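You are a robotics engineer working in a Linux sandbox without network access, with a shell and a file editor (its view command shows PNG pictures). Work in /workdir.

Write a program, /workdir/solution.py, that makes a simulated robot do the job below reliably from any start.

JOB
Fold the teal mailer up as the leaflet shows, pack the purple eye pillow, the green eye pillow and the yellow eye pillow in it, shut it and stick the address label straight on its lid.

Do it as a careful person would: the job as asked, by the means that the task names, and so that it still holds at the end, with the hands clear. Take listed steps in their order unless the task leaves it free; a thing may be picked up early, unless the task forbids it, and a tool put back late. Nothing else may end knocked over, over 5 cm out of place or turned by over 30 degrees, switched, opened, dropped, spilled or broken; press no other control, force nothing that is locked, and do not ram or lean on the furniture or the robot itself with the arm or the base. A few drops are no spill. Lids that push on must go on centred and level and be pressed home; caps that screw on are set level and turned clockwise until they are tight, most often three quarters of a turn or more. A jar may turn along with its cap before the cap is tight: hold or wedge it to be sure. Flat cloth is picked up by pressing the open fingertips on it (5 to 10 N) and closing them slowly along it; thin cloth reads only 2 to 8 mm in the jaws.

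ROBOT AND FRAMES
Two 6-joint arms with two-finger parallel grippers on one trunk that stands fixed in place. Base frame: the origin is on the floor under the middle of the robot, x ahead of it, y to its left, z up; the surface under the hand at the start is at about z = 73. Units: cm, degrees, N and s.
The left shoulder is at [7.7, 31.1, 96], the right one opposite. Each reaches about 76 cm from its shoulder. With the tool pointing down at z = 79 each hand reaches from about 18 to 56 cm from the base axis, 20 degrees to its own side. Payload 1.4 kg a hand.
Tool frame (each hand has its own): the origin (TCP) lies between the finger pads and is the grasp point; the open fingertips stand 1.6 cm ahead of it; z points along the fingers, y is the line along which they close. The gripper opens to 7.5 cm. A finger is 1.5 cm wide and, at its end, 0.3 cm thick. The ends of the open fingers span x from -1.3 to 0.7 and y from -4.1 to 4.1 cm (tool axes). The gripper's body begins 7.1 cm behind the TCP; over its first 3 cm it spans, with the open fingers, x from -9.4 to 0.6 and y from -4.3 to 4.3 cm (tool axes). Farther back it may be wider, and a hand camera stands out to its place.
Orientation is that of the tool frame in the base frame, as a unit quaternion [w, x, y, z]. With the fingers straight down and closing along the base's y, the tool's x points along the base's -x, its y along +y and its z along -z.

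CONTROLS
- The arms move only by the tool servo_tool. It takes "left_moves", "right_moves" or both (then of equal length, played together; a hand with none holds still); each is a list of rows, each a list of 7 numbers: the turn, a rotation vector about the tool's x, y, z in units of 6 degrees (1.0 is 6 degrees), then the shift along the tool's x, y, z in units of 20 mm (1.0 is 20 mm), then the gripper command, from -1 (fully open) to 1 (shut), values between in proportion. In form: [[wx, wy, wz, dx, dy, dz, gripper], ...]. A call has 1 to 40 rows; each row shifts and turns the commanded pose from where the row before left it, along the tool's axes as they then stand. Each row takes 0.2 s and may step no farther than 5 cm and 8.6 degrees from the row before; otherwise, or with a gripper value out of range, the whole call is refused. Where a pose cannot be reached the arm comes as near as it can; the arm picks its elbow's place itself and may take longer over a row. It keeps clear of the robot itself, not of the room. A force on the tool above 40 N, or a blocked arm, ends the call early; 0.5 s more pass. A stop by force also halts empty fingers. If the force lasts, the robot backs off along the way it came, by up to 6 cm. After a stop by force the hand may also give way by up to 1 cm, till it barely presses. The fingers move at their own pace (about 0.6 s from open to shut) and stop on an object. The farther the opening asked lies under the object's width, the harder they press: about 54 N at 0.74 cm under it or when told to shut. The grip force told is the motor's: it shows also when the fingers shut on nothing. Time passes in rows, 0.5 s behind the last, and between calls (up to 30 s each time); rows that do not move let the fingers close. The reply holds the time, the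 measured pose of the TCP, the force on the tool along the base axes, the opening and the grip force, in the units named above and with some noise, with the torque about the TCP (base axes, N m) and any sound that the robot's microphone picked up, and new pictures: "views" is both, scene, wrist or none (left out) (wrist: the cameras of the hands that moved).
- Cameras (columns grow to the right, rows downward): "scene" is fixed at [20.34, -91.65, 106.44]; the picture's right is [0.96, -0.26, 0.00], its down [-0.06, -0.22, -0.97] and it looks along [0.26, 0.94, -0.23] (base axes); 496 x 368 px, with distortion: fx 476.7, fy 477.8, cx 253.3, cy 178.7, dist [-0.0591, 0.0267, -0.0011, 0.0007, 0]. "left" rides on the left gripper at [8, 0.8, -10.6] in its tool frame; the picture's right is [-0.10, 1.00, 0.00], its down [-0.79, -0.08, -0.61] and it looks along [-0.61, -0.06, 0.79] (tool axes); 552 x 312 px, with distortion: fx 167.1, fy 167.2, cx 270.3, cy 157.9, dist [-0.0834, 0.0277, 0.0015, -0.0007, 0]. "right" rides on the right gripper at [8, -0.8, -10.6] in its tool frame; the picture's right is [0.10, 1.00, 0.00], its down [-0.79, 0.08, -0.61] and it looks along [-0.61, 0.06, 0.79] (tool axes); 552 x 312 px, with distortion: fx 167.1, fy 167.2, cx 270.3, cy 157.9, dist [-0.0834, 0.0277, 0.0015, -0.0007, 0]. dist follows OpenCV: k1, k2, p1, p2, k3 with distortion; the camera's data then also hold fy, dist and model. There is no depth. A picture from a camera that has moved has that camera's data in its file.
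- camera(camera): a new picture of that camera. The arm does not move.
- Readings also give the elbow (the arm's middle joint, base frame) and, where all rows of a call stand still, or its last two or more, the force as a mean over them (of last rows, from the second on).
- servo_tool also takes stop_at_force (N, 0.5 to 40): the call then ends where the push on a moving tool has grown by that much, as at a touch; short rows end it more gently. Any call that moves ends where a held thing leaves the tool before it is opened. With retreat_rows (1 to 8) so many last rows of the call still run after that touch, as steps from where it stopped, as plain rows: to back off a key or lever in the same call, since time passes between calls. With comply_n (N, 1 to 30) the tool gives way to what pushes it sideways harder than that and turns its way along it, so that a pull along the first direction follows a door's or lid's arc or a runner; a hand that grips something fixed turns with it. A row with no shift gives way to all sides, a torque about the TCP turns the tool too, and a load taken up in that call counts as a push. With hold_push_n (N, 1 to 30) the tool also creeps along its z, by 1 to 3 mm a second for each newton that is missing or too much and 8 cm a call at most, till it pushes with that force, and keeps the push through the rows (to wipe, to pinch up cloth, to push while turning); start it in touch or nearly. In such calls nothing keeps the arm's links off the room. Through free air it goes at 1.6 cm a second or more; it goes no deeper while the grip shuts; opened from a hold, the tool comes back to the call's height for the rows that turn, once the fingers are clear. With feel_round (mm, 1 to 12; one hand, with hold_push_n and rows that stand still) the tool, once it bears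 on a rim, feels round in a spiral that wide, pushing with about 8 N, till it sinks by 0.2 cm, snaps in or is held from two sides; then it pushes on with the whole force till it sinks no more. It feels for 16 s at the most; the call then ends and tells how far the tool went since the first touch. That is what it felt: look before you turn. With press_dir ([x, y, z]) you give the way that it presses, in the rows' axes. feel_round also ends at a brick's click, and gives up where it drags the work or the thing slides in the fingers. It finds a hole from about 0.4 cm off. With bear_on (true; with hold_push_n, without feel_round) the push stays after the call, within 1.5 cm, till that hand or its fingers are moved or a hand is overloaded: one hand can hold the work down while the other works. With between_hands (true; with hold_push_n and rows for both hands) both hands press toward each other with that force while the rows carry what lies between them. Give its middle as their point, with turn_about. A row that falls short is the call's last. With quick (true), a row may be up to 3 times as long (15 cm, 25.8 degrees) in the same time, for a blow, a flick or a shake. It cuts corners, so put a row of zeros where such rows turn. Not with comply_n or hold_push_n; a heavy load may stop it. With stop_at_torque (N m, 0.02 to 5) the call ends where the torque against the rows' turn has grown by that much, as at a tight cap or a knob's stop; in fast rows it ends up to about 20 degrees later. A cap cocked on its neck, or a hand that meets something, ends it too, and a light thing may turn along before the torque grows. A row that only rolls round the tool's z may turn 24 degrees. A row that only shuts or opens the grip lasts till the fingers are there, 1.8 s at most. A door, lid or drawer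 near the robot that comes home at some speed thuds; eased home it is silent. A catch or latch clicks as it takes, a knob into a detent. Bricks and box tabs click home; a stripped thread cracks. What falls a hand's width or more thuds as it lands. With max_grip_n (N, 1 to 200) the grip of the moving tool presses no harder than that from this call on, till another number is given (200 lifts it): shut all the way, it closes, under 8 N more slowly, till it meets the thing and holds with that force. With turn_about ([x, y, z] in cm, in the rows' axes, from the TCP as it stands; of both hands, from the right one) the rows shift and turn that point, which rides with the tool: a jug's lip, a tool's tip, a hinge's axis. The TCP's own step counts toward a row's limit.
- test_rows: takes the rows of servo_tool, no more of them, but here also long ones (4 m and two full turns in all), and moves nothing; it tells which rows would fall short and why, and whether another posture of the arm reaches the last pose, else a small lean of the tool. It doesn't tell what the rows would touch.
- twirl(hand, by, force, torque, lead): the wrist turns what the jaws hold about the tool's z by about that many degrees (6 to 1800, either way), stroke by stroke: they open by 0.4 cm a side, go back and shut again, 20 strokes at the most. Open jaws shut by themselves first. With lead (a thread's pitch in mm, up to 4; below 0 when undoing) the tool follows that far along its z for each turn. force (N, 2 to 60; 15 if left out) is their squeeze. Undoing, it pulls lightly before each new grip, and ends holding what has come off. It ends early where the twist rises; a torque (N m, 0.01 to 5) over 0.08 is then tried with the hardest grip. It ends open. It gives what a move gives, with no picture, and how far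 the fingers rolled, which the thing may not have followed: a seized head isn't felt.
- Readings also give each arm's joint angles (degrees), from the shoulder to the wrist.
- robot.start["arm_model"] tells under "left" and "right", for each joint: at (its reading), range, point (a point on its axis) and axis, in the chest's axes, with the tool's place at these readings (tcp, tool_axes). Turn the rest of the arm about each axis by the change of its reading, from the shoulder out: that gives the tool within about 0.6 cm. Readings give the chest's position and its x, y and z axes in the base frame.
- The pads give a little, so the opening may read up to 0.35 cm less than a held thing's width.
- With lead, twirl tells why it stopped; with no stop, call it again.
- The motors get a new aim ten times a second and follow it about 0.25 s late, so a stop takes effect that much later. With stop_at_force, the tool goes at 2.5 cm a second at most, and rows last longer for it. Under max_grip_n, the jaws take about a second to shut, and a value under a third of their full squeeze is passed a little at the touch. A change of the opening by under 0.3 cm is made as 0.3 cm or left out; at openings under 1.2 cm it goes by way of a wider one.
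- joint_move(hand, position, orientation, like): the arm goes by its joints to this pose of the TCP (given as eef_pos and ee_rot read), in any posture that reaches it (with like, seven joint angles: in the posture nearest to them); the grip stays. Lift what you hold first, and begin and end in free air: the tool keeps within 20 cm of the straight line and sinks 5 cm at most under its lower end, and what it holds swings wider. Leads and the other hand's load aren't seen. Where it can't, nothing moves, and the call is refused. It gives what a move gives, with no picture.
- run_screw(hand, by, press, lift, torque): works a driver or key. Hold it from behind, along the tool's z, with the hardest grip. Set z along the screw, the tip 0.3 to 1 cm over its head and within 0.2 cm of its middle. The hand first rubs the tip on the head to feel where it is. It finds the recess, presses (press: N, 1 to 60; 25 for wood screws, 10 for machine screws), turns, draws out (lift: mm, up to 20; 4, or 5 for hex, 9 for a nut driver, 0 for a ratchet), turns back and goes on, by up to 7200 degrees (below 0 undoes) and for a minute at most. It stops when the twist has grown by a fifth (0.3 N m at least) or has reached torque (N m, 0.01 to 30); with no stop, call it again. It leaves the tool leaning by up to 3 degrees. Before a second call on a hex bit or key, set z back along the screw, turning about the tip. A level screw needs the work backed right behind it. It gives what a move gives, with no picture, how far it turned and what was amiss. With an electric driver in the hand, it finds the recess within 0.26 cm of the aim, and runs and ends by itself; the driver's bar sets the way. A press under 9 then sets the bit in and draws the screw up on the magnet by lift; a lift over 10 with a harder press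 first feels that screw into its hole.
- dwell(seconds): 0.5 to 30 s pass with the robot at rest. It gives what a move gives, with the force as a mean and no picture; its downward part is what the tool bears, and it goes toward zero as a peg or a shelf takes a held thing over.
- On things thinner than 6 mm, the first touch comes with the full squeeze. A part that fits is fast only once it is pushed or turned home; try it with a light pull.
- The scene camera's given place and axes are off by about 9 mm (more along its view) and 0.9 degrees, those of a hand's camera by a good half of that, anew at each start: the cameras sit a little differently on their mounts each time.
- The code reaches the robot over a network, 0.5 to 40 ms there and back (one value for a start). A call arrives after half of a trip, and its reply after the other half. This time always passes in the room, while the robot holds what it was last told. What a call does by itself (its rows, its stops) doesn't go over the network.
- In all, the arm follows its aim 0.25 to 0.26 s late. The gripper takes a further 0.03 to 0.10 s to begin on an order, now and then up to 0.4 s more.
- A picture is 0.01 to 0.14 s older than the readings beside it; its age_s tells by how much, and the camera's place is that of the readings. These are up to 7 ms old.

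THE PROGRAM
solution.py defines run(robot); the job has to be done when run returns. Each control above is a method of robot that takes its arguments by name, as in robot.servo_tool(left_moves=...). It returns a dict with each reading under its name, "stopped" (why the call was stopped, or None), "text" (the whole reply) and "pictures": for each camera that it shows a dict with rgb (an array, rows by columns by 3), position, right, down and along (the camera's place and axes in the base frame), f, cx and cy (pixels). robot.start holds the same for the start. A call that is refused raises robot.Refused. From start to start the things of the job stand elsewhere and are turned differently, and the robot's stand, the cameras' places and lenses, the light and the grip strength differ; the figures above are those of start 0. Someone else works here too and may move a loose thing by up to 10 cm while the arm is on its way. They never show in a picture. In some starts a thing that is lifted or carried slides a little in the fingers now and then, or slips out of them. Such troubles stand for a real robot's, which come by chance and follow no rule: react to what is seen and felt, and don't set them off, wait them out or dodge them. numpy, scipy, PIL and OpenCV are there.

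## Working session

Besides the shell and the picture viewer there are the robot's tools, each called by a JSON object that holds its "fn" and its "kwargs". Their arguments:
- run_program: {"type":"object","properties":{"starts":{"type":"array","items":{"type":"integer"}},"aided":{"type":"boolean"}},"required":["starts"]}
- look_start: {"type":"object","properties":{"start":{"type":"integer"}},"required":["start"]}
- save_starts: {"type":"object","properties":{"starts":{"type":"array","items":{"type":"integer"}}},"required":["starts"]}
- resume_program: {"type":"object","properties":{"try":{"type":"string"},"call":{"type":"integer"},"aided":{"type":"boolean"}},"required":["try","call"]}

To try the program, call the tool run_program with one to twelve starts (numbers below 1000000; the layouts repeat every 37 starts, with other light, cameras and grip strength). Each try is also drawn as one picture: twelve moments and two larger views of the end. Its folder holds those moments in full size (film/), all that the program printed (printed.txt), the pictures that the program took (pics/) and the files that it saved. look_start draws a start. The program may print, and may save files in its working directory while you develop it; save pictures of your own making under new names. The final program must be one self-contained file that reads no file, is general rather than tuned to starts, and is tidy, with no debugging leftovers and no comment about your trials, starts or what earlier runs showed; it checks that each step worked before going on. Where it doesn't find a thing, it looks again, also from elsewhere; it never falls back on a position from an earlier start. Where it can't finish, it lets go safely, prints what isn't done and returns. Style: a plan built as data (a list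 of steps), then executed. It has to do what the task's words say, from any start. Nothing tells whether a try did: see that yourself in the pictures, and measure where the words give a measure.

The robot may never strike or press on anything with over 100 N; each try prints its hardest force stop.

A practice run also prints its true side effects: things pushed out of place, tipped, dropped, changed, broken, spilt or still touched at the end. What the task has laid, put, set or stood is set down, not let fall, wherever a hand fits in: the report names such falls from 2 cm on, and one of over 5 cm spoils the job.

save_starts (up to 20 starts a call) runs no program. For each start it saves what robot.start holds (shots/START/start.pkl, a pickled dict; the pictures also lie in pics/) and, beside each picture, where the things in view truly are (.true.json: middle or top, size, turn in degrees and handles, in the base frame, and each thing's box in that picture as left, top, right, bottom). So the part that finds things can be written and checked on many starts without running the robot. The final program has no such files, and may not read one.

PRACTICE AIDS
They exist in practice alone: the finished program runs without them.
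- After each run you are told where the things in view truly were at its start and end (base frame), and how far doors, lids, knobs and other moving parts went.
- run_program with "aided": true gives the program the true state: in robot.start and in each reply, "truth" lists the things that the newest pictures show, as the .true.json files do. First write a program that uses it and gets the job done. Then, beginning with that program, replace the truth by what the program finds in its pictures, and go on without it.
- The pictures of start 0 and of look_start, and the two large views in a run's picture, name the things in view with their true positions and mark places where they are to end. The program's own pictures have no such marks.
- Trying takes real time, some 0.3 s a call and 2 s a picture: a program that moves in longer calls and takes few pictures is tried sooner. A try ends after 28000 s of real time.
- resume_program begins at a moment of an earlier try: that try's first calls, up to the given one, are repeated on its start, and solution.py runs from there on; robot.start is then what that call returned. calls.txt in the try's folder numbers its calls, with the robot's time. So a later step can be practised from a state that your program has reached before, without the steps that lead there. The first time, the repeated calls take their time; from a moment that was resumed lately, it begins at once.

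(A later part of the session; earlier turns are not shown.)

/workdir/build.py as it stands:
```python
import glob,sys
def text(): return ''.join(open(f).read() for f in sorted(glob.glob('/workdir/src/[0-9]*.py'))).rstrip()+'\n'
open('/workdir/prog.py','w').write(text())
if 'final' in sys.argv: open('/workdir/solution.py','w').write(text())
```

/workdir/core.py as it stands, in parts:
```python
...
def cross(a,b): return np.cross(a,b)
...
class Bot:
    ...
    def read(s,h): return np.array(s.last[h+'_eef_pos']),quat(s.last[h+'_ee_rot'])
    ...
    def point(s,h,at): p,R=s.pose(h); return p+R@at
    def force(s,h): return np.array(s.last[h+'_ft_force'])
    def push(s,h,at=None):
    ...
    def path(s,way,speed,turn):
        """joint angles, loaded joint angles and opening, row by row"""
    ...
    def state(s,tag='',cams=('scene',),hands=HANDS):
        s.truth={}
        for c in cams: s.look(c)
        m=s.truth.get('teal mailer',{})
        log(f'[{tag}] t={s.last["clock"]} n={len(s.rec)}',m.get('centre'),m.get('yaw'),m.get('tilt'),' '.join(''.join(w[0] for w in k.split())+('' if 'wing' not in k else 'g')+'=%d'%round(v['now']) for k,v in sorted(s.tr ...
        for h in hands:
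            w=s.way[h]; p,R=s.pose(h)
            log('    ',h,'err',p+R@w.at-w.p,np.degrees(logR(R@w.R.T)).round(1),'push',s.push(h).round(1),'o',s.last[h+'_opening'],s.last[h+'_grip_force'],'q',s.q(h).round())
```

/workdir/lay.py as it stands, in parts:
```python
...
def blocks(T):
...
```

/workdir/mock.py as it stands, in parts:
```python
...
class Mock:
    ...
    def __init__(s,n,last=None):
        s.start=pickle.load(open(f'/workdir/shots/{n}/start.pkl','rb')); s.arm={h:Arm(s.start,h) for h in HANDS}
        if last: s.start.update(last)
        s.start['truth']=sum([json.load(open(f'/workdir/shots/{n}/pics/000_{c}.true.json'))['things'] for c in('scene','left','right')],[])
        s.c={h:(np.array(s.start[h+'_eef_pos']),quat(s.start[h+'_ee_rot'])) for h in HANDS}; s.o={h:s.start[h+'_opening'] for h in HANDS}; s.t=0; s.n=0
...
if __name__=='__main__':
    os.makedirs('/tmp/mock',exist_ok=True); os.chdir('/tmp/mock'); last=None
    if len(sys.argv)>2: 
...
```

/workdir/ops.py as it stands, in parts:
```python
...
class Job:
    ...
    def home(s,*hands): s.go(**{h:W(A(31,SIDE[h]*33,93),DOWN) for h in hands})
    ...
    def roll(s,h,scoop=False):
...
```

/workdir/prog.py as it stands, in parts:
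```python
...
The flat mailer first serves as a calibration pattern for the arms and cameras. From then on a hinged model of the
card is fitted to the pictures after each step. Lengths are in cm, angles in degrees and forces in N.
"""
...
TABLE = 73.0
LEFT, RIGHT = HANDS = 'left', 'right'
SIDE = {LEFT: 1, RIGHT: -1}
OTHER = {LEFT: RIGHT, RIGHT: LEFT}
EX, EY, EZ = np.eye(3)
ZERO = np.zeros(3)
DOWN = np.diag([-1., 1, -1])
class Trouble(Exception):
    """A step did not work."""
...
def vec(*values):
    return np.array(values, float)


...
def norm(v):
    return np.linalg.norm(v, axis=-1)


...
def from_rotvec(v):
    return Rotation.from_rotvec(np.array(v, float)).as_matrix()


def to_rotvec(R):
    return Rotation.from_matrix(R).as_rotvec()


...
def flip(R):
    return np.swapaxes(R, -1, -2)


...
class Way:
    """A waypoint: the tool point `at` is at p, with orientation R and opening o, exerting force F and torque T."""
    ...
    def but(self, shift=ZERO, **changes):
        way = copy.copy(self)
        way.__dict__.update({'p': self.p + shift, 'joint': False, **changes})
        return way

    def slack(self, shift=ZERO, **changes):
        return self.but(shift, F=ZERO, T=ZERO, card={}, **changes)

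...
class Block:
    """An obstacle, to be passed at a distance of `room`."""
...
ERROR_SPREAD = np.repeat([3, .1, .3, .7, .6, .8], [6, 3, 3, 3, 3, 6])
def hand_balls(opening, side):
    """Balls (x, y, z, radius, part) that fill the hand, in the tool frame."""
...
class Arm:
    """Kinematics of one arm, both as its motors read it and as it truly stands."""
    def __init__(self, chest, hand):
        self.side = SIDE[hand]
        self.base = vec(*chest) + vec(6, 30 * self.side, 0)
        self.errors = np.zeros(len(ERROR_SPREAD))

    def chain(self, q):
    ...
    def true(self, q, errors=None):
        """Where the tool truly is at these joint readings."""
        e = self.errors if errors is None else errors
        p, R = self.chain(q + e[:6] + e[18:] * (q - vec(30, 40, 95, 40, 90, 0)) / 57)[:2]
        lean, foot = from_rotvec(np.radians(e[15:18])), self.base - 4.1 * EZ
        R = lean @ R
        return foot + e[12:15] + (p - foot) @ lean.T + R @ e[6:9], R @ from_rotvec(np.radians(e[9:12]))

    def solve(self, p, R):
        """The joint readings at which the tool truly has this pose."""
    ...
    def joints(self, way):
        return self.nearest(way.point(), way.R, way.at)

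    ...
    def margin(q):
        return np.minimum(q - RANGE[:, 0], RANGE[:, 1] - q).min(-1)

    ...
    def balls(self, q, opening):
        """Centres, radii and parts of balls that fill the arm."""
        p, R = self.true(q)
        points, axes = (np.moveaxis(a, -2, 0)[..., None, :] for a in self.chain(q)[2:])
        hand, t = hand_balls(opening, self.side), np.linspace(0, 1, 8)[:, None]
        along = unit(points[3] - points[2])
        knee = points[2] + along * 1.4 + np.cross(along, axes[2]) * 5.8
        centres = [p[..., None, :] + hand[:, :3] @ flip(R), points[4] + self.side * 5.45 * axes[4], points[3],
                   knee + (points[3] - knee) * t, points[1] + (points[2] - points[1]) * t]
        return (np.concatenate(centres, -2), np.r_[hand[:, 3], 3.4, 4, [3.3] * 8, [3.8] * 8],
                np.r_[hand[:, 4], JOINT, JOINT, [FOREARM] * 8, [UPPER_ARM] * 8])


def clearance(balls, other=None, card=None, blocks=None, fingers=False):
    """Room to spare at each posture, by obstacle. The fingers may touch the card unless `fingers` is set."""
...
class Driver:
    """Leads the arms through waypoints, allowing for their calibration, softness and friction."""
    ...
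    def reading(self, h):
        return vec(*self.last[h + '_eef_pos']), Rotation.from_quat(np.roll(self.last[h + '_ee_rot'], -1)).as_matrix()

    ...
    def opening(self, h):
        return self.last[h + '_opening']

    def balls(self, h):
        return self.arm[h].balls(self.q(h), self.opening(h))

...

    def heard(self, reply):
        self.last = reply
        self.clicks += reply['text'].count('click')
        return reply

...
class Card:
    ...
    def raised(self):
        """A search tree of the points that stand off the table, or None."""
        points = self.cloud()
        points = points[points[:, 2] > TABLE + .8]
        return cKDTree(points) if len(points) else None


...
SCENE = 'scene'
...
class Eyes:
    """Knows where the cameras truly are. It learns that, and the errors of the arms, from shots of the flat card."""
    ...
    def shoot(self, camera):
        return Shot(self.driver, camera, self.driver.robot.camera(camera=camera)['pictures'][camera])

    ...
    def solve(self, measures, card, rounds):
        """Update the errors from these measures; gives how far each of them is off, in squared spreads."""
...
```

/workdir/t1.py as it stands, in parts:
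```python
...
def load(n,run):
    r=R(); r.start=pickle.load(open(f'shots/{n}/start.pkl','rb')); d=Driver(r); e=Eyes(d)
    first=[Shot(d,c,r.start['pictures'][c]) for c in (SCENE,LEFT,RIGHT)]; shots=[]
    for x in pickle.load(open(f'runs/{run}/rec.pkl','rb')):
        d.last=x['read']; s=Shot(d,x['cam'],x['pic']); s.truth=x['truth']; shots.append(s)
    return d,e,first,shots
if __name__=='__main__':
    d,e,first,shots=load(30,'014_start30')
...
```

View /workdir/v/a.png

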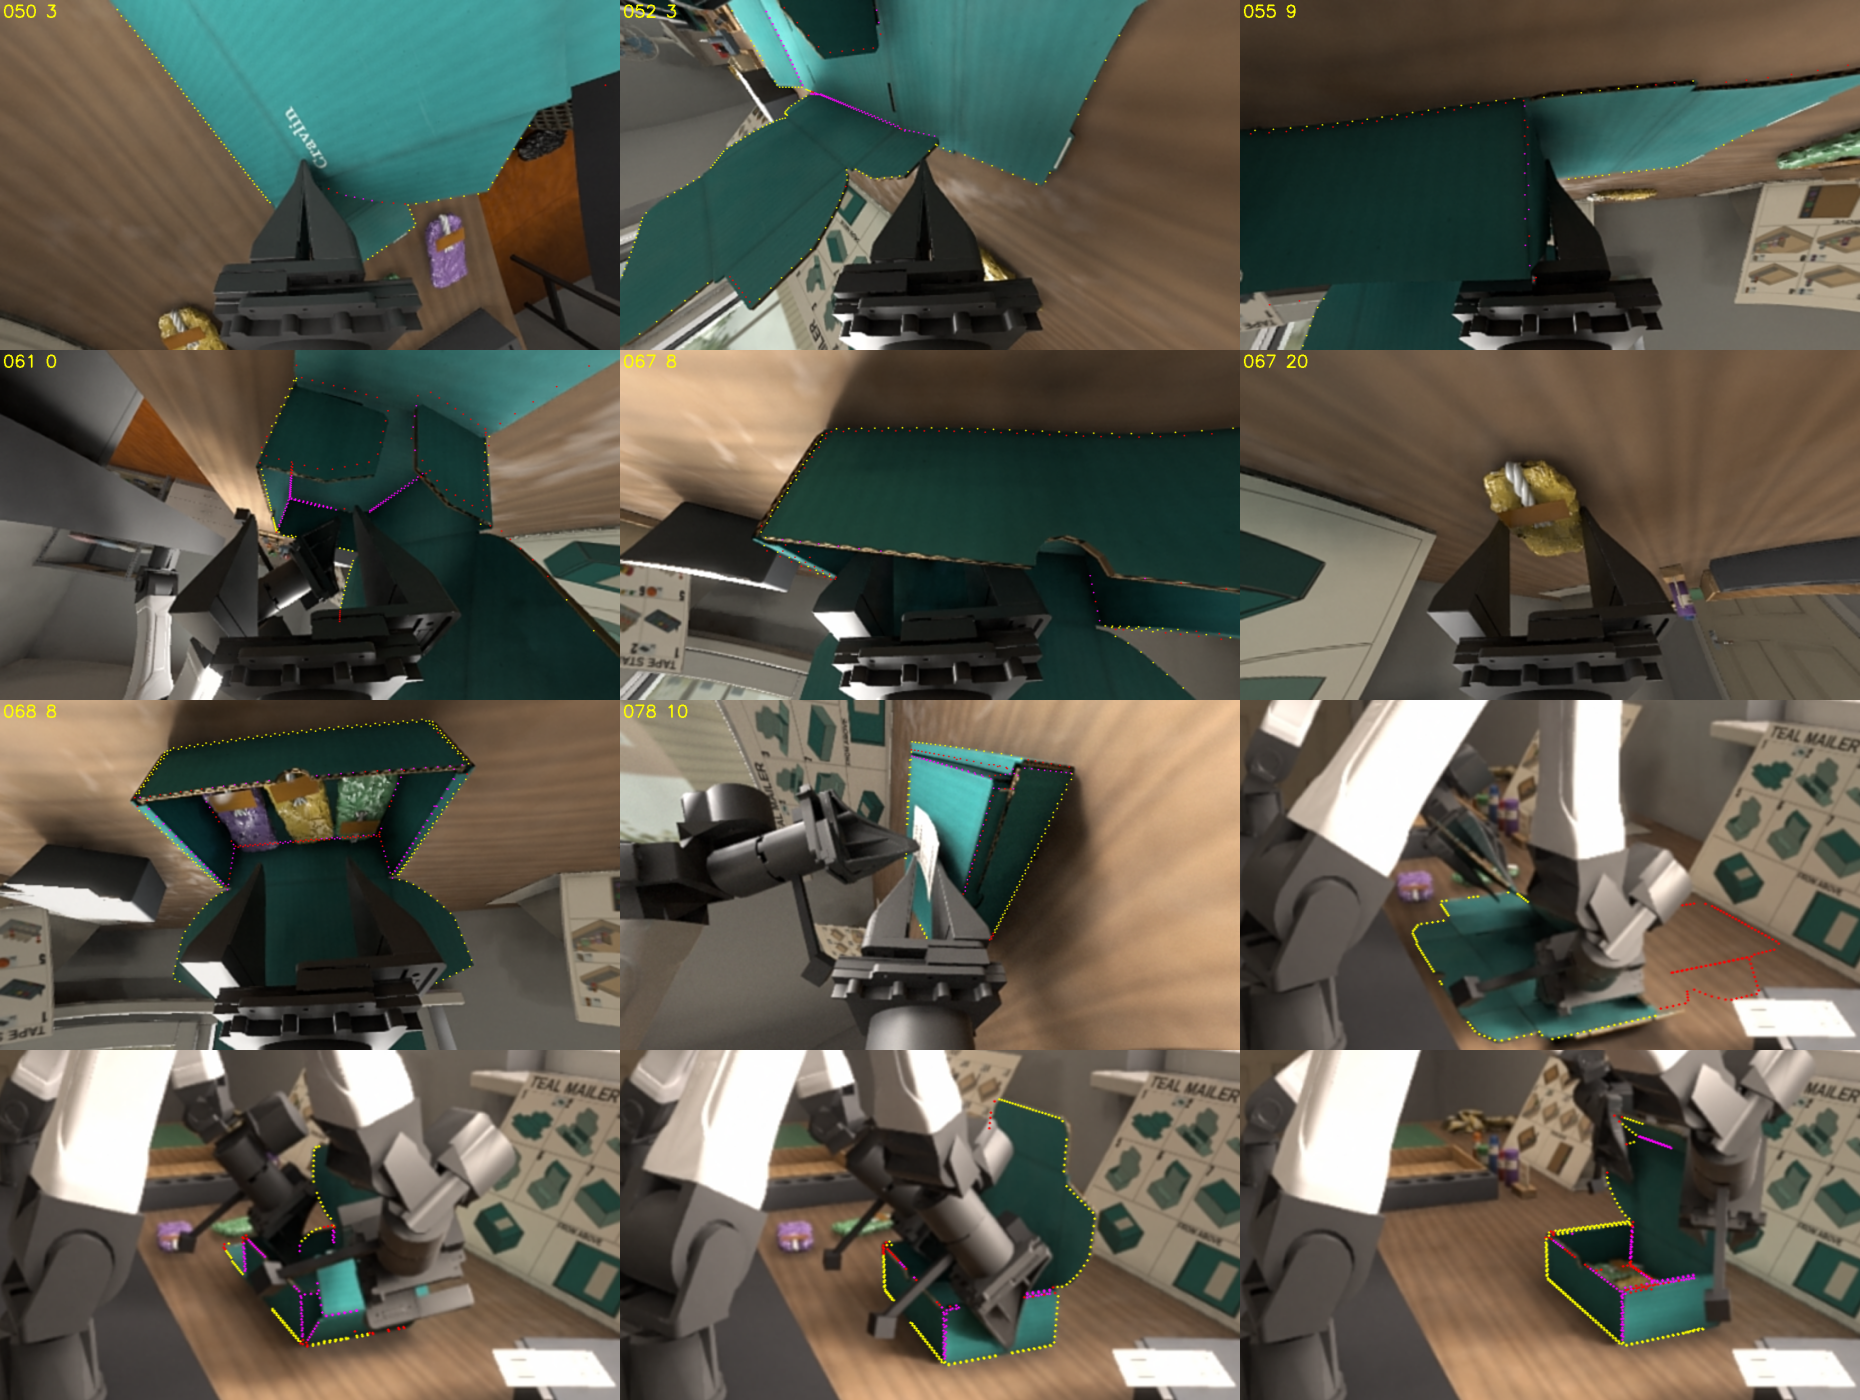

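```bash
cd /workdir; python3 - <<'E'
import pickle,itertools,numpy as np
from prog import *
Q=np.array(pickle.load(open('/tmp/survey.pkl','rb'))); a=Arm((0,0,96),LEFT); home=a.solve(vec(31,33,93),DOWN); print(home.round())
Q=np.vstack([Q,home]); R=a.true(Q)[1]
D=np.maximum(np.abs(Q[:,None]-Q).max(-1),np.degrees(norm(to_rotvec((R[:,None]@flip(R)).reshape(-1,3,3)))).reshape(11,11))
best=min((sum(D[i,j] for i,j in zip((10,)+p,p+(10,))),p) for p in itertools.permutations(range(10)) if p[0]<p[-1] and D[10,p[0]]<125 and D[p[0],p[1]]<130)
print(best); print([tuple(int(x) for x in Q[i]) for i in best[1]])
E
```

```text
[ -6.   6. 109.  64.  90.  -6.]
(np.float64(850.1572989174426), (0, 9, 7, 1, 3, 6, 4, 8, 2, 5))
[(0, 21, 112, 69, 40, -85), (26, 42, 83, 15, 42, -79), (11, 19, 141, -41, 70, -100), (63, 19, 138, -35, 144, -43), (26, 4, 123, 54, 113, -95), (61, 49, 84, 74, 141, -70), (9, 19, 143, -24, 36, 101), (62, 6, 102, 55, 111, 58), (33, 63, 36, 80, 51, 33), (-4, 46, 68, 82, 71, 38)]
```

```bash
cd /workdir; python3 - <<'E'
s=open('src/2_arms.py').read()
s=s.replace('''        self.errors = np.zeros(len(ERROR_SPREAD))
''','''        self.errors, self.offset, self.load = np.zeros(len(ERROR_SPREAD)), ZERO, np.zeros((0, 5))
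''').replace('''        e = self.errors if errors is None else errors
''','''        e, offset = (self.errors, self.offset) if errors is None else (errors, ZERO)
''').replace("return foot + e[12:15] + (p - foot) @ lean.T + R @ e[6:9], R @","return foot + offset + e[12:15] + (p - foot) @ lean.T + R @ e[6:9], R @")
s=s.replace("hand, t = hand_balls(opening, self.side), np.linspace","hand, t = np.r_[hand_balls(opening, self.side), self.load], np.linspace")
open('src/2_arms.py','w').write(s)
E
cat > src/7_moves.py <<'E'
# ---------------------------------------------------------------- getting about

def hover(way, up):
    """Above a waypoint, with the fingers nearer to plumb."""
    return way.slack(up * EZ, R=from_rotvec(.4 * np.cross(way.R[:, 2], -EZ)) @ way.R)


def home(h):
    return Way(vec(31, 33 * SIDE[h], 93), DOWN)


class Worker:
    """Moves the hands round the things on the table and keeps track of the card."""

    def __init__(self, robot):
        self.driver = Driver(robot)
        self.eyes, self.arm, self.way = Eyes(self.driver), self.driver.arm, self.driver.way
        self.card, self.blocks, self.unsure = None, {}, {}

    def move(self, h, *ways, **options):
        self.driver.move({h: list(ways)}, **options)

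    def room(self, h, Q, opening, card, fingers=False, other=None):
        """Room to spare at each posture, with the other hand where it is or at the waypoint given."""
        g = OTHER[h]
        q, o = (self.arm[g].joints(other), other.o) if other else (self.driver.aim[g], self.way[g].o)
        room = clearance(self.arm[h].balls(Q, opening), self.arm[g].balls(q, o), card, self.blocks, fingers)
        return np.min(list(room.values()), 0)

    def route(self, h, goal, opening):
        """Postures that lead to the goal round the card, the other things and the other arm."""
        arm, start, card = self.arm[h], self.driver.aim[h], self.card and self.card.raised()

        def room(Q):
            tips = arm.balls(Q, opening)[0][..., 2].min(-1) - TABLE - 1
            return np.minimum(self.room(h, Q, opening, card, fingers=True), tips)

        def lack(vias):
            stops = [start, *vias, goal]
            Q = np.vstack([np.linspace(a, b, int(np.abs(b - a).max() / 3) + 2) for a, b in zip(stops, stops[1:])])
            away = norm(arm.true(Q)[0][:, None] - places)
            return (np.minimum((at_ends - .3 + .2 * away).min(1), 1.5) - room(Q)).max()

        at_ends, places = room(np.array([start, goal])), arm.true(np.array([start, goal]))[0]
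        random, best = np.random.default_rng(0), (lack([]), [])
        for i in range(240):
            if best[0] <= 0:
                break
            vias = []
            for t in [random.uniform(.2, .8)] if i % 2 else (.1, .9):
                p, R = arm.true(start + t * (goal - start))
                aside = vec(-4, 3 * SIDE[h], 6) + 5 * random.normal(size=3)
                vias.append(arm.solve(p + aside * min(.4 + i / 30, 1.5), R))
            if arm.margin(np.array(vias)).min() > 3:
                best = min(best, (lack(vias), vias), key=lambda found: found[0])
        if best[0] > 2.5:
            raise Trouble(f'no free way for the {h} hand')
        return best[1]

    def go(self, h, way):
        """Travel through free air."""
        self.driver.forget_offset(h)
        vias = self.route(h, self.arm[h].joints(way), max(way.o or 0, self.way[h].o))
        vias = [Way(*self.arm[h].true(q), way.o, joint=True) for q in vias]
        self.move(h, *vias, way.but(joint=True), speed=24, turn=42)

    def lift(self, h, shift):
        self.move(h, self.way[h].slack(), self.way[h].slack(shift), speed=14)


E
cat > src/9_plan.py <<'E'
# ---------------------------------------------------------------- the plan

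SURVEY = [(0, 21, 112, 69, 40, -85), (26, 42, 83, 15, 42, -79), (11, 19, 141, -41, 70, -100),
          (63, 19, 138, -35, 144, -43), (26, 4, 123, 54, 113, -95), (61, 49, 84, 74, 141, -70),
          (9, 19, 143, -24, 36, 101), (62, 6, 102, 55, 111, 58), (33, 63, 36, 80, 51, 33), (-4, 46, 68, 82, 71, 38)]
E
python3 - <<'E'
s=open('/workdir/src/2_arms.py').read()
s=s.replace('''    def heard(self, reply):''','''    def forget_offset(self, h):
        self.way[h], self.arm[h].offset = self.way[h].but(-self.arm[h].offset), ZERO

    def heard(self, reply):''')
open('/workdir/src/2_arms.py','w').write(s)
E
python3 build.py
cat > solution.py <<'E'
import sys,pickle,time; sys.path.insert(0,'/workdir')
from prog import *
def run(robot):
    t=time.time(); s=Worker(robot); shots=[]; s.blocks['low']=Block((45,0,76),0,(60,140,10),0)
    for h in HANDS: s.go(h,home(h))
    shots+=[s.eyes.shoot(c) for c in (SCENE,LEFT,RIGHT)]
    for h in HANDS:
        for q in SURVEY:
            s.go(h,Way(*s.arm[h].true(vec(*q)))); shots.append(s.eyes.shoot(h))
        s.go(h,home(h))
    shots+=[s.eyes.shoot(SCENE)]
    pickle.dump((robot.start,shots),open('shots.pkl','wb')); print(time.time()-t,s.driver.last['clock'])
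E
cat > dry.py <<'E'
import pickle,json,sys,os,runpy
from prog import *
class Mock:
    class Refused(Exception): pass
    def __init__(s,n):
        s.n=n; s.start=pickle.load(open(f'/workdir/shots/{n}/start.pkl','rb'))
        s.c={h:(np.array(s.start[h+'_eef_pos']),Rotation.from_quat(np.roll(s.start[h+'_ee_rot'],-1)).as_matrix()) for h in HANDS}; s.o={h:s.start[h+'_opening'] for h in HANDS}; s.t=0; s.calls=0; s.pics=0
    def reply(s):
        r=dict(stopped=None,text='',clock=round(s.t,1),pictures=s.start['pictures'])
        for h,(p,R) in s.c.items(): r.update({h+'_eef_pos':list(p),h+'_ee_rot':list(np.roll(Rotation.from_matrix(R).as_quat(),1)),h+'_ft_force':[0,0,0],h+'_opening':s.o[h],h+'_grip_force':0})
        return r
    def camera(s,camera): s.pics+=1; return s.reply()
    def dwell(s,seconds): s.t+=seconds; return s.reply()
    def servo_tool(s,left_moves=None,right_moves=None,**k):
        s.calls+=1
        for h,m in(('left',left_moves),('right',right_moves)):
            for w in np.array(m or []):
                p,R=s.c[h]; assert norm(w[3:6])*2<=5 and norm(w[:3])*6<=8.6
                s.c[h]=(p+R@w[3:6]*2,R@from_rotvec(np.radians(w[:3]*6)));s.o[h]=(1-w[6])*3.75
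        s.t+=.5+.2*len(left_moves or right_moves); return s.reply()
if __name__=='__main__':
    os.makedirs('/tmp/mock',exist_ok=True); os.chdir('/tmp/mock')
    runpy.run_path('/workdir/solution.py')['run'](Mock(int(sys.argv[1])))
E
python3 dry.py 1
```

```text
0.9699995517730713 76.2
```

{"fn": "run_program", "kwargs": {"starts": [1,5,8,20,23,26], "aided": true}}

```text
start 1: the program ran to its end; ended at 79 s after 50 calls; force stops 0; side effects: none; picture: runs/079_start1/film.png
truly, at the start (base frame, cm): teal mailer middle [40.3, 2.3, 73.1], turned -110.0 degrees; eye pillow middle [28.3, 28.6, 73.9], turned 62.0 degrees; teal mailer inside top [40.7, 2.2, 73.3], turned -110.0 degrees; eye pillow middle [48.8, 37.5, 73.9], turned 46.0 degrees; eye pillow middle [66.4, 40.6, 73.9], turned 167.0 degrees; address label middle [50.6, -32.2, 80.5], turned -65.0 degrees; teal mailer right front ear middle [26.5, -7.0, 73.1], turned to -0.0 degrees (shut 90.0, open 0.0); teal mailer right outer wall middle [35.4, -10.9, 73.1], turned to 0.0 degrees (shut 90.0, open 0.0); teal mailer right wall top middle [34.2, -14.3, 73.1], turned to 0.0 degrees (shut 90.0, open 0.0); teal mailer front wall middle [31.0, 5.7, 73.1], turned to 0.0 degrees (shut 90.0, open 0.0); teal mailer right inner wall middle [32.9, -17.6, 73.1], turned to 0.0 degrees (shut 90.0, open 0.0); teal mailer right back ear middle [44.8, -13.8, 73.1], turned to 0.0 degrees (shut 90.0, open 0.0); teal mailer back wall middle [49.6, -1.1, 73.1], turned to -0.0 degrees (shut 90.0, open 0.0); teal mailer left front ear middle [35.8, 18.3, 73.1], turned to -0.0 degrees (shut 90.0, open 0.0); foam insert middle [41.7, 58.5, 75.3], turned -89.0 degrees; teal mailer left outer wall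 middle [45.2, 15.5, 73.1], turned to 0.0 degrees (shut 90.0, open 0.0)
truly, at the end (base frame, cm): teal mailer middle [40.3, 2.3, 73.1], turned -110.0 degrees; eye pillow middle [28.3, 28.6, 73.9], turned 62.0 degrees; teal mailer inside top [40.7, 2.2, 73.3], turned -110.0 degrees; eye pillow middle [48.8, 37.5, 73.9], turned 46.0 degrees; eye pillow middle [66.4, 40.6, 73.9], turned 167.0 degrees; address label middle [50.6, -32.2, 80.5], turned -65.0 degrees; teal mailer right inner wall middle [32.9, -17.6, 73.1], turned to 0.0 degrees (shut 90.0, open 0.0); teal mailer left front ear middle [35.8, 18.3, 73.1], turned to -0.0 degrees (shut 90.0, open 0.0); tear bar middle [33.5, -53.0, 75.4], turned -90.0 degrees; teal mailer right wall top middle [34.2, -14.3, 73.1], turned to 0.0 degrees (shut 90.0, open 0.0); guide rod middle [38.4, -53.0, 75.0], turned -90.0 degrees; teal mailer left inner wall middle [47.7, 22.2, 73.1], turned to 0.0 degrees (shut 90.0, open 0.0); bar holder middle [35.7, -53.0, 74.0], turned -90.0 degrees; label feeder middle [54.1, -30.6, 76.7], turned -65.0 degrees; teal mailer left wall top middle [46.4, 18.9, 73.1], turned to 0.0 degrees (shut 90.0, open 0.0); teal mailer right outer wall middle [35.4, -10.9, 73.1], turned to 0.0 degrees (shut 90.0, open 0.0)
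truly, parts that move: teal mailer right front ear turns from 90 (shut) to 0 (open) degrees: -0 at the start, -0 to -0 on the way, -0 at the end; teal mailer right outer wall turns from 90 (shut) to 0 (open) degrees: 0 at the start, 0 to 0 on the way, 0 at the end; teal mailer right wall top turns from 90 (shut) to 0 (open) degrees: 0 at the start, 0 to 0 on the way, 0 at the end; teal mailer front wall turns from 90 (shut) to 0 (open) degrees: 0 at the start, 0 to 0 on the way, 0 at the end; teal mailer right inner wall turns from 90 (shut) to 0 (open) degrees: 0 at the start, 0 to 0 on the way, 0 at the end; teal mailer right back ear turns from 90 (shut) to 0 (open) degrees: 0 at the start, 0 to 0 on the way, 0 at the end; teal mailer back wall turns from 90 (shut) to 0 (open) degrees: -0 at the start, -0 to -0 on the way, -0 at the end; teal mailer left front ear turns from 90 (shut) to 0 (open) degrees: -0 at the start, -0 to -0 on the way, -0 at the end
131.60526371002197 79.1

start 5: the program ran to its end; ended at 79 s after 50 calls; force stops 0; side effects: none; picture: runs/079_start5/film.png
truly, at the start (base frame, cm): teal mailer middle [35.6, 0.4, 73.1], turned -100.0 degrees; eye pillow middle [29.8, 38.3, 73.9], turned -24.0 degrees; teal mailer inside top [36.0, 0.3, 73.3], turned -100.0 degrees; eye pillow middle [43.6, 35.6, 73.9], turned -1.0 degrees; eye pillow middle [60.0, 21.2, 73.9], turned -94.0 degrees; address label middle [53.7, -32.0, 80.5], turned -79.0 degrees; teal mailer left front ear middle [28.3, 15.3, 73.1], turned to -0.0 degrees (shut 90.0, open 0.0); teal mailer left inner wall middle [39.3, 21.3, 73.1], turned to 0.0 degrees (shut 90.0, open 0.0); teal mailer left wall top middle [38.7, 17.8, 73.1], turned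 to 0.0 degrees (shut 90.0, open 0.0); teal mailer left outer wall middle [38.0, 14.3, 73.1], turned to 0.0 degrees (shut 90.0, open 0.0); teal mailer right front ear middle [23.6, -11.2, 73.1], turned to -0.0 degrees (shut 90.0, open 0.0); teal mailer front wall middle [25.9, 2.1, 73.1], turned to 0.0 degrees (shut 90.0, open 0.0); teal mailer right outer wall middle [33.2, -13.5, 73.1], turned to 0.0 degrees (shut 90.0, open 0.0); teal mailer right wall top middle [32.5, -17.1, 73.1], turned to 0.0 degrees (shut 90.0, open 0.0); teal mailer right inner wall middle [31.9, -20.5, 73.1], turned to 0.0 degrees (shut 90.0, open 0.0); teal mailer left back ear middle [47.6, 12.0, 73.1], turned to 0.0 degrees (shut 90.0, open 0.0)
truly, at the end (base frame, cm): teal mailer middle [35.6, 0.4, 73.1], turned -100.0 degrees; eye pillow middle [29.8, 38.3, 73.9], turned -24.0 degrees; teal mailer inside top [36.0, 0.3, 73.3], turned -100.0 degrees; eye pillow middle [43.6, 35.6, 73.9], turned -1.0 degrees; eye pillow middle [60.0, 21.2, 73.9], turned -94.0 degrees; address label middle [53.7, -32.0, 80.5], turned -79.0 degrees; teal mailer right inner wall middle [31.9, -20.5, 73.1], turned to 0.0 degrees (shut 90.0, open 0.0); teal mailer left inner wall middle [39.3, 21.3, 73.1], turned to 0.0 degrees (shut 90.0, open 0.0); teal mailer right wall top middle [32.5, -17.1, 73.1], turned to 0.0 degrees (shut 90.0, open 0.0); teal mailer left wall top middle [38.7, 17.8, 73.1], turned to 0.0 degrees (shut 90.0, open 0.0); teal mailer left front ear middle [28.3, 15.3, 73.1], turned to -0.0 degrees (shut 90.0, open 0.0); foam insert middle [36.7, 53.5, 75.3], turned -89.0 degrees; teal mailer right outer wall middle [33.2, -13.5, 73.1], turned to 0.0 degrees (shut 90.0, open 0.0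); teal mailer left outer wall middle [38.0, 14.3, 73.1], turned to 0.0 degrees (shut 90.0, open 0.0); teal mailer right back ear middle [42.9, -14.6, 73.1], turned to 0.0 degrees (shut 90.0, open 0.0); teal mailer right front ear middle [23.6, -11.2, 73.1], turned to -0.0 degrees (shut 90.0, open 0.0)
truly, parts that move: teal mailer left front ear turns from 90 (shut) to 0 (open) degrees: -0 at the start, -0 to -0 on the way, -0 at the end; teal mailer left inner wall turns from 90 (shut) to 0 (open) degrees: 0 at the start, 0 to 0 on the way, 0 at the end; teal mailer left wall top turns from 90 (shut) to 0 (open) degrees: 0 at the start, 0 to 0 on the way, 0 at the end; teal mailer left outer wall turns from 90 (shut) to 0 (open) degrees: 0 at the start, 0 to 0 on the way, 0 at the end; teal mailer right front ear turns from 90 (shut) to 0 (open) degrees: -0 at the start, -0 to -0 on the way, -0 at the end; teal mailer front wall turns from 90 (shut) to 0 (open) degrees: 0 at the start, 0 to 0 on the way, 0 at the end; teal mailer right outer wall turns from 90 (shut) to 0 (open) degrees: 0 at the start, 0 to 0 on the way, 0 at the end; teal mailer right wall top turns from 90 (shut) to 0 (open) degrees: 0 at the start, 0 to 0 on the way, 0 at the end
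134.97525763511658 79.4

start 8: the program ran to its end; ended at 78 s after 50 calls; force stops 0; side effects: none; picture: runs/079_start8/film.png
truly, at the start (base frame, cm): teal mailer middle [31.2, 3.9, 73.1], turned -84.0 degrees; eye pillow middle [51.8, 29.0, 73.9], turned -117.0 degrees; teal mailer inside top [31.6, 3.9, 73.3], turned -84.0 degrees; eye pillow middle [21.5, 42.2, 73.9], turned 28.0 degrees; eye pillow middle [37.5, 41.4, 73.9], turned 138.0 degrees; address label middle [51.8, -22.1, 80.5], turned -84.0 degrees; teal mailer front wall middle [21.4, 2.8, 73.1], turned to 0.0 degrees (shut 90.0, open 0.0); teal mailer right front ear middle [22.9, -10.6, 73.1], turned to -0.0 degrees (shut 90.0, open 0.0); teal mailer right outer wall middle [32.7, -10.1, 73.1], turned to 0.0 degrees (shut 90.0, open 0.0); teal mailer left inner wall middle [29.0, 25.0, 73.1], turned to 0.0 degrees (shut 90.0, open 0.0); teal mailer back wall middle [41.1, 4.9, 73.1], turned to -0.0 degrees (shut 90.0, open 0.0); teal mailer left front ear middle [20.1, 16.3, 73.1], turned to -0.0 degrees (shut 90.0, open 0.0); teal mailer left outer wall middle [29.8, 17.9, 73.1], turned to 0.0 degrees (shut 90.0, open 0.0); teal mailer left wall top middle [29.4, 21.5, 73.1], turned to 0.0 degrees (shut 90.0, open 0.0); teal mailer right wall top middle [33.1, -13.7, 73.1], turned to 0.0 degrees (shut 90.0, open 0.0); teal mailer right back ear middle [42.4, -8.5, 73.1], turned to 0.0 degrees (shut 90.0, open 0.0)
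truly, at the end (base frame, cm): teal mailer middle [31.2, 3.9, 73.1], turned -84.0 degrees; eye pillow middle [51.8, 29.0, 73.9], turned -117.0 degrees; teal mailer inside top [31.6, 3.9, 73.3], turned -84.0 degrees; eye pillow middle [21.5, 42.2, 73.9], turned 28.0 degrees; eye pillow middle [37.5, 41.4, 73.9], turned 138.0 degrees; address label middle [51.8, -22.1, 80.5], turned -84.0 degrees; teal mailer left inner wall middle [29.0, 25.0, 73.1], turned to 0.0 degrees (shut 90.0, open 0.0); teal mailer left wall top middle [29.4, 21.5, 73.1], turned to 0.0 degrees (shut 90.0, open 0.0); teal mailer left outer wall middle [29.8, 17.9, 73.1], turned to 0.0 degrees (shut 90.0, open 0.0); teal mailer right inner wall middle [33.5, -17.2, 73.1], turned to 0.0 degrees (shut 90.0, open 0.0); cheek plate middle [41.7, -49.6, 76.4], turned -90.0 degrees; teal mailer left back ear middle [39.6, 18.3, 73.1], turned to 0.0 degrees (shut 90.0, open 0.0); guide rod middle [28.4, -53.0, 75.0], turned -90.0 degrees; tear bar middle [23.5, -53.0, 75.4], turned -90.0 degrees; teal mailer right wall top middle [33.1, -13.7, 73.1], turned to 0.0 degrees (shut 90.0, open 0.0); teal mailer left front ear middle [20.1, 16.3, 73.1], turned to -0.0 degrees (shut 90.0, open 0.0)
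truly, parts that move: teal mailer front wall turns from 90 (shut) to 0 (open) degrees: 0 at the start, 0 to 0 on the way, 0 at the end; teal mailer right front ear turns from 90 (shut) to 0 (open) degrees: -0 at the start, -0 to -0 on the way, -0 at the end; teal mailer right outer wall turns from 90 (shut) to 0 (open) degrees: 0 at the start, 0 to 0 on the way, 0 at the end; teal mailer left inner wall turns from 90 (shut) to 0 (open) degrees: 0 at the start, 0 to 0 on the way, 0 at the end; teal mailer back wall turns from 90 (shut) to 0 (open) degrees: -0 at the start, -0 to -0 on the way, -0 at the end; teal mailer left front ear turns from 90 (shut) to 0 (open) degrees: -0 at the start, -0 to -0 on the way, -0 at the end; teal mailer left outer wall turns from 90 (shut) to 0 (open) degrees: 0 at the start, 0 to 0 on the way, 0 at the end; teal mailer left wall top turns from 90 (shut) to 0 (open) degrees: 0 at the start, 0 to 0 on the way, 0 at the end
137.41274094581604 78.5

start 20: the program ran to its end; ended at 78 s after 50 calls; force stops 0; side effects: none; picture: runs/079_start20/film.png
truly, at the start (base frame, cm): teal mailer middle [27.5, -1.3, 73.1], turned -94.0 degrees; eye pillow middle [21.7, 36.4, 73.9], turned 171.0 degrees; teal mailer inside top [27.9, -1.4, 73.3], turned -94.0 degrees; eye pillow middle [34.9, 35.5, 73.9], turned -31.0 degrees; eye pillow middle [44.3, 20.8, 73.9], turned 71.0 degrees; address label middle [45.9, -24.7, 80.5], turned -125.0 degrees; teal mailer back wall middle [37.4, -2.0, 73.1], turned to -0.0 degrees (shut 90.0, open 0.0); teal mailer front wall middle [17.6, -0.6, 73.1], turned to 0.0 degrees (shut 90.0, open 0.0); teal mailer right outer wall middle [26.5, -15.4, 73.1], turned to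 0.0 degrees (shut 90.0, open 0.0); teal mailer right back ear middle [36.3, -15.5, 73.1], turned to 0.0 degrees (shut 90.0, open 0.0); teal mailer right front ear middle [16.8, -14.1, 73.1], turned to -0.0 degrees (shut 90.0, open 0.0); teal mailer right wall top middle [26.2, -19.0, 73.1], turned to 0.0 degrees (shut 90.0, open 0.0); teal mailer left outer wall middle [28.5, 12.7, 73.1], turned to 0.0 degrees (shut 90.0, open 0.0); teal mailer left back ear middle [38.2, 11.4, 73.1], turned to 0.0 degrees (shut 90.0, open 0.0); teal mailer left front ear middle [18.7, 12.8, 73.1], turned to -0.0 degrees (shut 90.0, open 0.0); teal mailer right inner wall middle [26.0, -22.5, 73.1], turned to 0.0 degrees (shut 90.0, open 0.0)
truly, at the end (base frame, cm): teal mailer middle [27.5, -1.3, 73.1], turned -94.0 degrees; eye pillow middle [21.7, 36.4, 73.9], turned 171.0 degrees; teal mailer inside top [27.9, -1.4, 73.3], turned -94.0 degrees; eye pillow middle [34.9, 35.5, 73.9], turned -31.0 degrees; eye pillow middle [44.3, 20.8, 73.9], turned 71.0 degrees; address label middle [45.9, -24.7, 80.5], turned -125.0 degrees; teal mailer right inner wall middle [26.0, -22.5, 73.1], turned to 0.0 degrees (shut 90.0, open 0.0); teal mailer left inner wall middle [29.0, 19.8, 73.1], turned to 0.0 degrees (shut 90.0, open 0.0); teal mailer right wall top middle [26.2, -19.0, 73.1], turned to 0.0 degrees (shut 90.0, open 0.0); label feeder middle [49.0, -26.8, 76.7], turned -125.0 degrees; teal mailer left wall top middle [28.8, 16.3, 73.1], turned to 0.0 degrees (shut 90.0, open 0.0); teal mailer right outer wall middle [26.5, -15.4, 73.1], turned to 0.0 degrees (shut 90.0, open 0.0); teal mailer right back ear middle [36.3, -15.5, 73.1], turned to 0.0 degrees (shut 90.0, open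 0.0); foam insert middle [31.7, 53.5, 75.3], turned -89.0 degrees; teal mailer left outer wall middle [28.5, 12.7, 73.1], turned to 0.0 degrees (shut 90.0, open 0.0); cheek plate middle [41.7, -54.6, 76.4], turned -90.0 degrees
truly, parts that move: teal mailer back wall turns from 90 (shut) to 0 (open) degrees: -0 at the start, -0 to -0 on the way, -0 at the end; teal mailer front wall turns from 90 (shut) to 0 (open) degrees: 0 at the start, 0 to 0 on the way, 0 at the end; teal mailer right outer wall turns from 90 (shut) to 0 (open) degrees: 0 at the start, 0 to 0 on the way, 0 at the end; teal mailer right back ear turns from 90 (shut) to 0 (open) degrees: 0 at the start, 0 to 0 on the way, 0 at the end; teal mailer right front ear turns from 90 (shut) to 0 (open) degrees: -0 at the start, -0 to -0 on the way, -0 at the end; teal mailer right wall top turns from 90 (shut) to 0 (open) degrees: 0 at the start, 0 to 0 on the way, 0 at the end; teal mailer left outer wall turns from 90 (shut) to 0 (open) degrees: 0 at the start, 0 to 0 on the way, 0 at the end; teal mailer left back ear turns from 90 (shut) to 0 (open) degrees: 0 at the start, 0 to 0 on the way, 0 at the end
137.99201011657715 77.8

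start 23: the program ran to its end; ended at 78 s after 50 calls; force stops 0; side effects: none; picture: runs/079_start23/film.png
truly, at the start (base frame, cm): teal mailer middle [43.5, -7.7, 73.1], turned -117.0 degrees; eye pillow middle [37.7, 26.5, 73.9], turned -89.0 degrees; teal mailer inside top [43.9, -7.9, 73.3], turned -117.0 degrees; eye pillow middle [63.2, 25.2, 73.9], turned 35.0 degrees; eye pillow middle [64.9, 11.2, 73.9], turned 134.0 degrees; address label middle [61.7, -40.8, 80.5], turned -109.0 degrees; teal mailer right front ear middle [28.8, -15.4, 73.1], turned to -0.0 degrees (shut 90.0, open 0.0); teal mailer right outer wall middle [37.2, -20.3, 73.1], turned to 0.0 degrees (shut 90.0, open 0.0); teal mailer right wall top middle [35.6, -23.5, 73.1], turned to 0.0 degrees (shut 90.0, open 0.0); teal mailer front wall middle [34.7, -3.3, 73.1], turned to 0.0 degrees (shut 90.0, open 0.0); teal mailer right inner wall middle [34.0, -26.6, 73.1], turned to 0.0 degrees (shut 90.0, open 0.0); teal mailer right back ear middle [46.2, -24.1, 73.1], turned to 0.0 degrees (shut 90.0, open 0.0); foam insert middle [46.7, 38.5, 75.3], turned -89.0 degrees; gift tray middle [46.7, 57.0, 75.1], turned -90.0 degrees; teal mailer back wall middle [52.4, -12.1, 73.1], turned to -0.0 degrees (shut 90.0, open 0.0); teal mailer left front ear middle [40.9, 8.8, 73.1], turned to -0.0 degrees (shut 90.0, open 0.0)
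truly, at the end (base frame, cm): teal mailer middle [43.5, -7.7, 73.1], turned -117.0 degrees; eye pillow middle [37.7, 26.5, 73.9], turned -89.0 degrees; teal mailer inside top [43.9, -7.9, 73.3], turned -117.0 degrees; eye pillow middle [63.2, 25.2, 73.9], turned 35.0 degrees; eye pillow middle [64.9, 11.2, 73.9], turned 134.0 degrees; address label middle [61.7, -40.8, 80.5], turned -109.0 degrees; teal mailer right inner wall middle [34.0, -26.6, 73.1], turned to 0.0 degrees (shut 90.0, open 0.0); teal mailer right wall top middle [35.6, -23.5, 73.1], turned to 0.0 degrees (shut 90.0, open 0.0); foam insert middle [46.7, 38.5, 75.3], turned -89.0 degrees; teal mailer right outer wall middle [37.2, -20.3, 73.1], turned to 0.0 degrees (shut 90.0, open 0.0); teal mailer right back ear middle [46.2, -24.1, 73.1], turned to 0.0 degrees (shut 90.0, open 0.0); teal mailer right front ear middle [28.8, -15.4, 73.1], turned to -0.0 degrees (shut 90.0, open 0.0); teal mailer right lid wing middle [55.8, -27.4, 73.1], turned to 0.0 degrees (shut 90.0, open 0.0); teal mailer left front ear middle [40.9, 8.8, 73.1], turned to -0.0 degrees (shut 90.0, open 0.0); gift tray middle [46.7, 57.0, 75.1], turned -90.0 degrees; teal mailer back wall middle [52.4, -12.1, 73.1], turned to -0.0 degrees (shut 90.0, open 0.0)
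truly, parts that move: teal mailer right front ear turns from 90 (shut) to 0 (open) degrees: -0 at the start, -0 to -0 on the way, -0 at the end; teal mailer right outer wall turns from 90 (shut) to 0 (open) degrees: 0 at the start, 0 to 0 on the way, 0 at the end; teal mailer right wall top turns from 90 (shut) to 0 (open) degrees: 0 at the start, 0 to 0 on the way, 0 at the end; teal mailer front wall turns from 90 (shut) to 0 (open) degrees: 0 at the start, 0 to 0 on the way, 0 at the end; teal mailer right inner wall turns from 90 (shut) to 0 (open) degrees: 0 at the start, 0 to 0 on the way, 0 at the end; teal mailer right back ear turns from 90 (shut) to 0 (open) degrees: 0 at the start, 0 to 0 on the way, 0 at the end; teal mailer back wall turns from 90 (shut) to 0 (open) degrees: -0 at the start, -0 to -0 on the way, -0 at the end; teal mailer left front ear turns from 90 (shut) to 0 (open) degrees: -0 at the start, -0 to -0 on the way, -0 at the end
140.36909556388855 78.1

start 26: the program ran to its end; ended at 77 s after 50 calls; force stops 0; side effects: none; picture: runs/079_start26/film.png
truly, at the start (base frame, cm): teal mailer middle [35.0, -18.6, 73.1], turned -87.0 degrees; eye pillow middle [32.9, 18.4, 73.9], turned 103.0 degrees; teal mailer inside top [35.4, -18.6, 73.3], turned -87.0 degrees; eye pillow middle [45.9, 14.6, 73.9], turned 22.0 degrees; eye pillow middle [62.1, 10.5, 73.9], turned -14.0 degrees; address label middle [47.3, -52.5, 80.5], turned -98.0 degrees; teal mailer front wall middle [25.1, -19.1, 73.1], turned to 0.0 degrees (shut 90.0, open 0.0); teal mailer right front ear middle [26.0, -32.6, 73.1], turned to -0.0 degrees (shut 90.0, open 0.0); teal mailer right outer wall middle [35.8, -32.7, 73.1],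 turned to 0.0 degrees (shut 90.0, open 0.0); foam insert middle [41.7, 38.5, 75.3], turned -89.0 degrees; teal mailer right wall top middle [36.0, -36.2, 73.1], turned to 0.0 degrees (shut 90.0, open 0.0); teal mailer back wall middle [44.9, -18.0, 73.1], turned to -0.0 degrees (shut 90.0, open 0.0); teal mailer right back ear middle [45.5, -31.5, 73.1], turned to 0.0 degrees (shut 90.0, open 0.0); teal mailer right inner wall middle [36.2, -39.8, 73.1], turned to 0.0 degrees (shut 90.0, open 0.0); gift tray middle [41.7, 57.0, 75.1], turned -90.0 degrees; teal mailer left front ear middle [24.5, -5.6, 73.1], turned to -0.0 degrees (shut 90.0, open 0.0)
truly, at the end (base frame, cm): teal mailer middle [35.0, -18.6, 73.1], turned -87.0 degrees; eye pillow middle [32.9, 18.4, 73.9], turned 103.0 degrees; teal mailer inside top [35.4, -18.6, 73.3], turned -87.0 degrees; eye pillow middle [45.9, 14.6, 73.9], turned 22.0 degrees; eye pillow middle [62.1, 10.5, 73.9], turned -14.0 degrees; address label middle [47.3, -52.5, 80.5], turned -98.0 degrees; teal mailer right outer wall middle [35.8, -32.7, 73.1], turned to 0.0 degrees (shut 90.0, open 0.0); teal mailer right front ear middle [26.0, -32.6, 73.1], turned to -0.0 degrees (shut 90.0, open 0.0); teal mailer right wall top middle [36.0, -36.2, 73.1], turned to 0.0 degrees (shut 90.0, open 0.0); foam insert middle [41.7, 38.5, 75.3], turned -89.0 degrees; teal mailer right inner wall middle [36.2, -39.8, 73.1], turned to 0.0 degrees (shut 90.0, open 0.0); teal mailer right back ear middle [45.5, -31.5, 73.1], turned to 0.0 degrees (shut 90.0, open 0.0); teal mailer front wall middle [25.1, -19.1, 73.1], turned to 0.0 degrees (shut 90.0, open 0.0); teal mailer back wall middle [44.9, -18.0, 73.1], turned to -0.0 degrees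 (shut 90.0, open 0.0); gift tray middle [41.7, 57.0, 75.1], turned -90.0 degrees; teal mailer right lid wing middle [55.4, -29.6, 73.1], turned to 0.0 degrees (shut 90.0, open 0.0)
truly, parts that move: teal mailer front wall turns from 90 (shut) to 0 (open) degrees: 0 at the start, 0 to 0 on the way, 0 at the end; teal mailer right front ear turns from 90 (shut) to 0 (open) degrees: -0 at the start, -0 to -0 on the way, -0 at the end; teal mailer right outer wall turns from 90 (shut) to 0 (open) degrees: 0 at the start, 0 to 0 on the way, 0 at the end; teal mailer right wall top turns from 90 (shut) to 0 (open) degrees: 0 at the start, 0 to 0 on the way, 0 at the end; teal mailer back wall turns from 90 (shut) to 0 (open) degrees: -0 at the start, -0 to -0 on the way, -0 at the end; teal mailer right back ear turns from 90 (shut) to 0 (open) degrees: 0 at the start, 0 to 0 on the way, 0 at the end; teal mailer right inner wall turns from 90 (shut) to 0 (open) degrees: 0 at the start, 0 to 0 on the way, 0 at the end; teal mailer left front ear turns from 90 (shut) to 0 (open) degrees: -0 at the start, -0 to -0 on the way, -0 at the end
134.85271000862122 77.4
```

```bash
cd /workdir; ls -l --time-style=full-iso runs/0[78]*/shots.pkl; cat runs/08*/printed.txt
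```

```text
-rw-r--r-- 1 agent agent 14067196 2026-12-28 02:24:36.529637601 +0000 runs/079_start1/shots.pkl
-rw-r--r-- 1 agent agent 14067285 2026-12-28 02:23:41.628930333 +0000 runs/079_start20/shots.pkl
-rw-r--r-- 1 agent agent 14067143 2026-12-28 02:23:52.049192270 +0000 runs/079_start23/shots.pkl
-rw-r--r-- 1 agent agent 14067143 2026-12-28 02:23:47.648602463 +0000 runs/079_start26/shots.pkl
-rw-r--r-- 1 agent agent 14067286 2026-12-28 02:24:31.404266918 +0000 runs/079_start5/shots.pkl
-rw-r--r-- 1 agent agent 14067251 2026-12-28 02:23:47.838243265 +0000 runs/079_start8/shots.pklcat: 'runs/08*/printed.txt': No such file or directory
```

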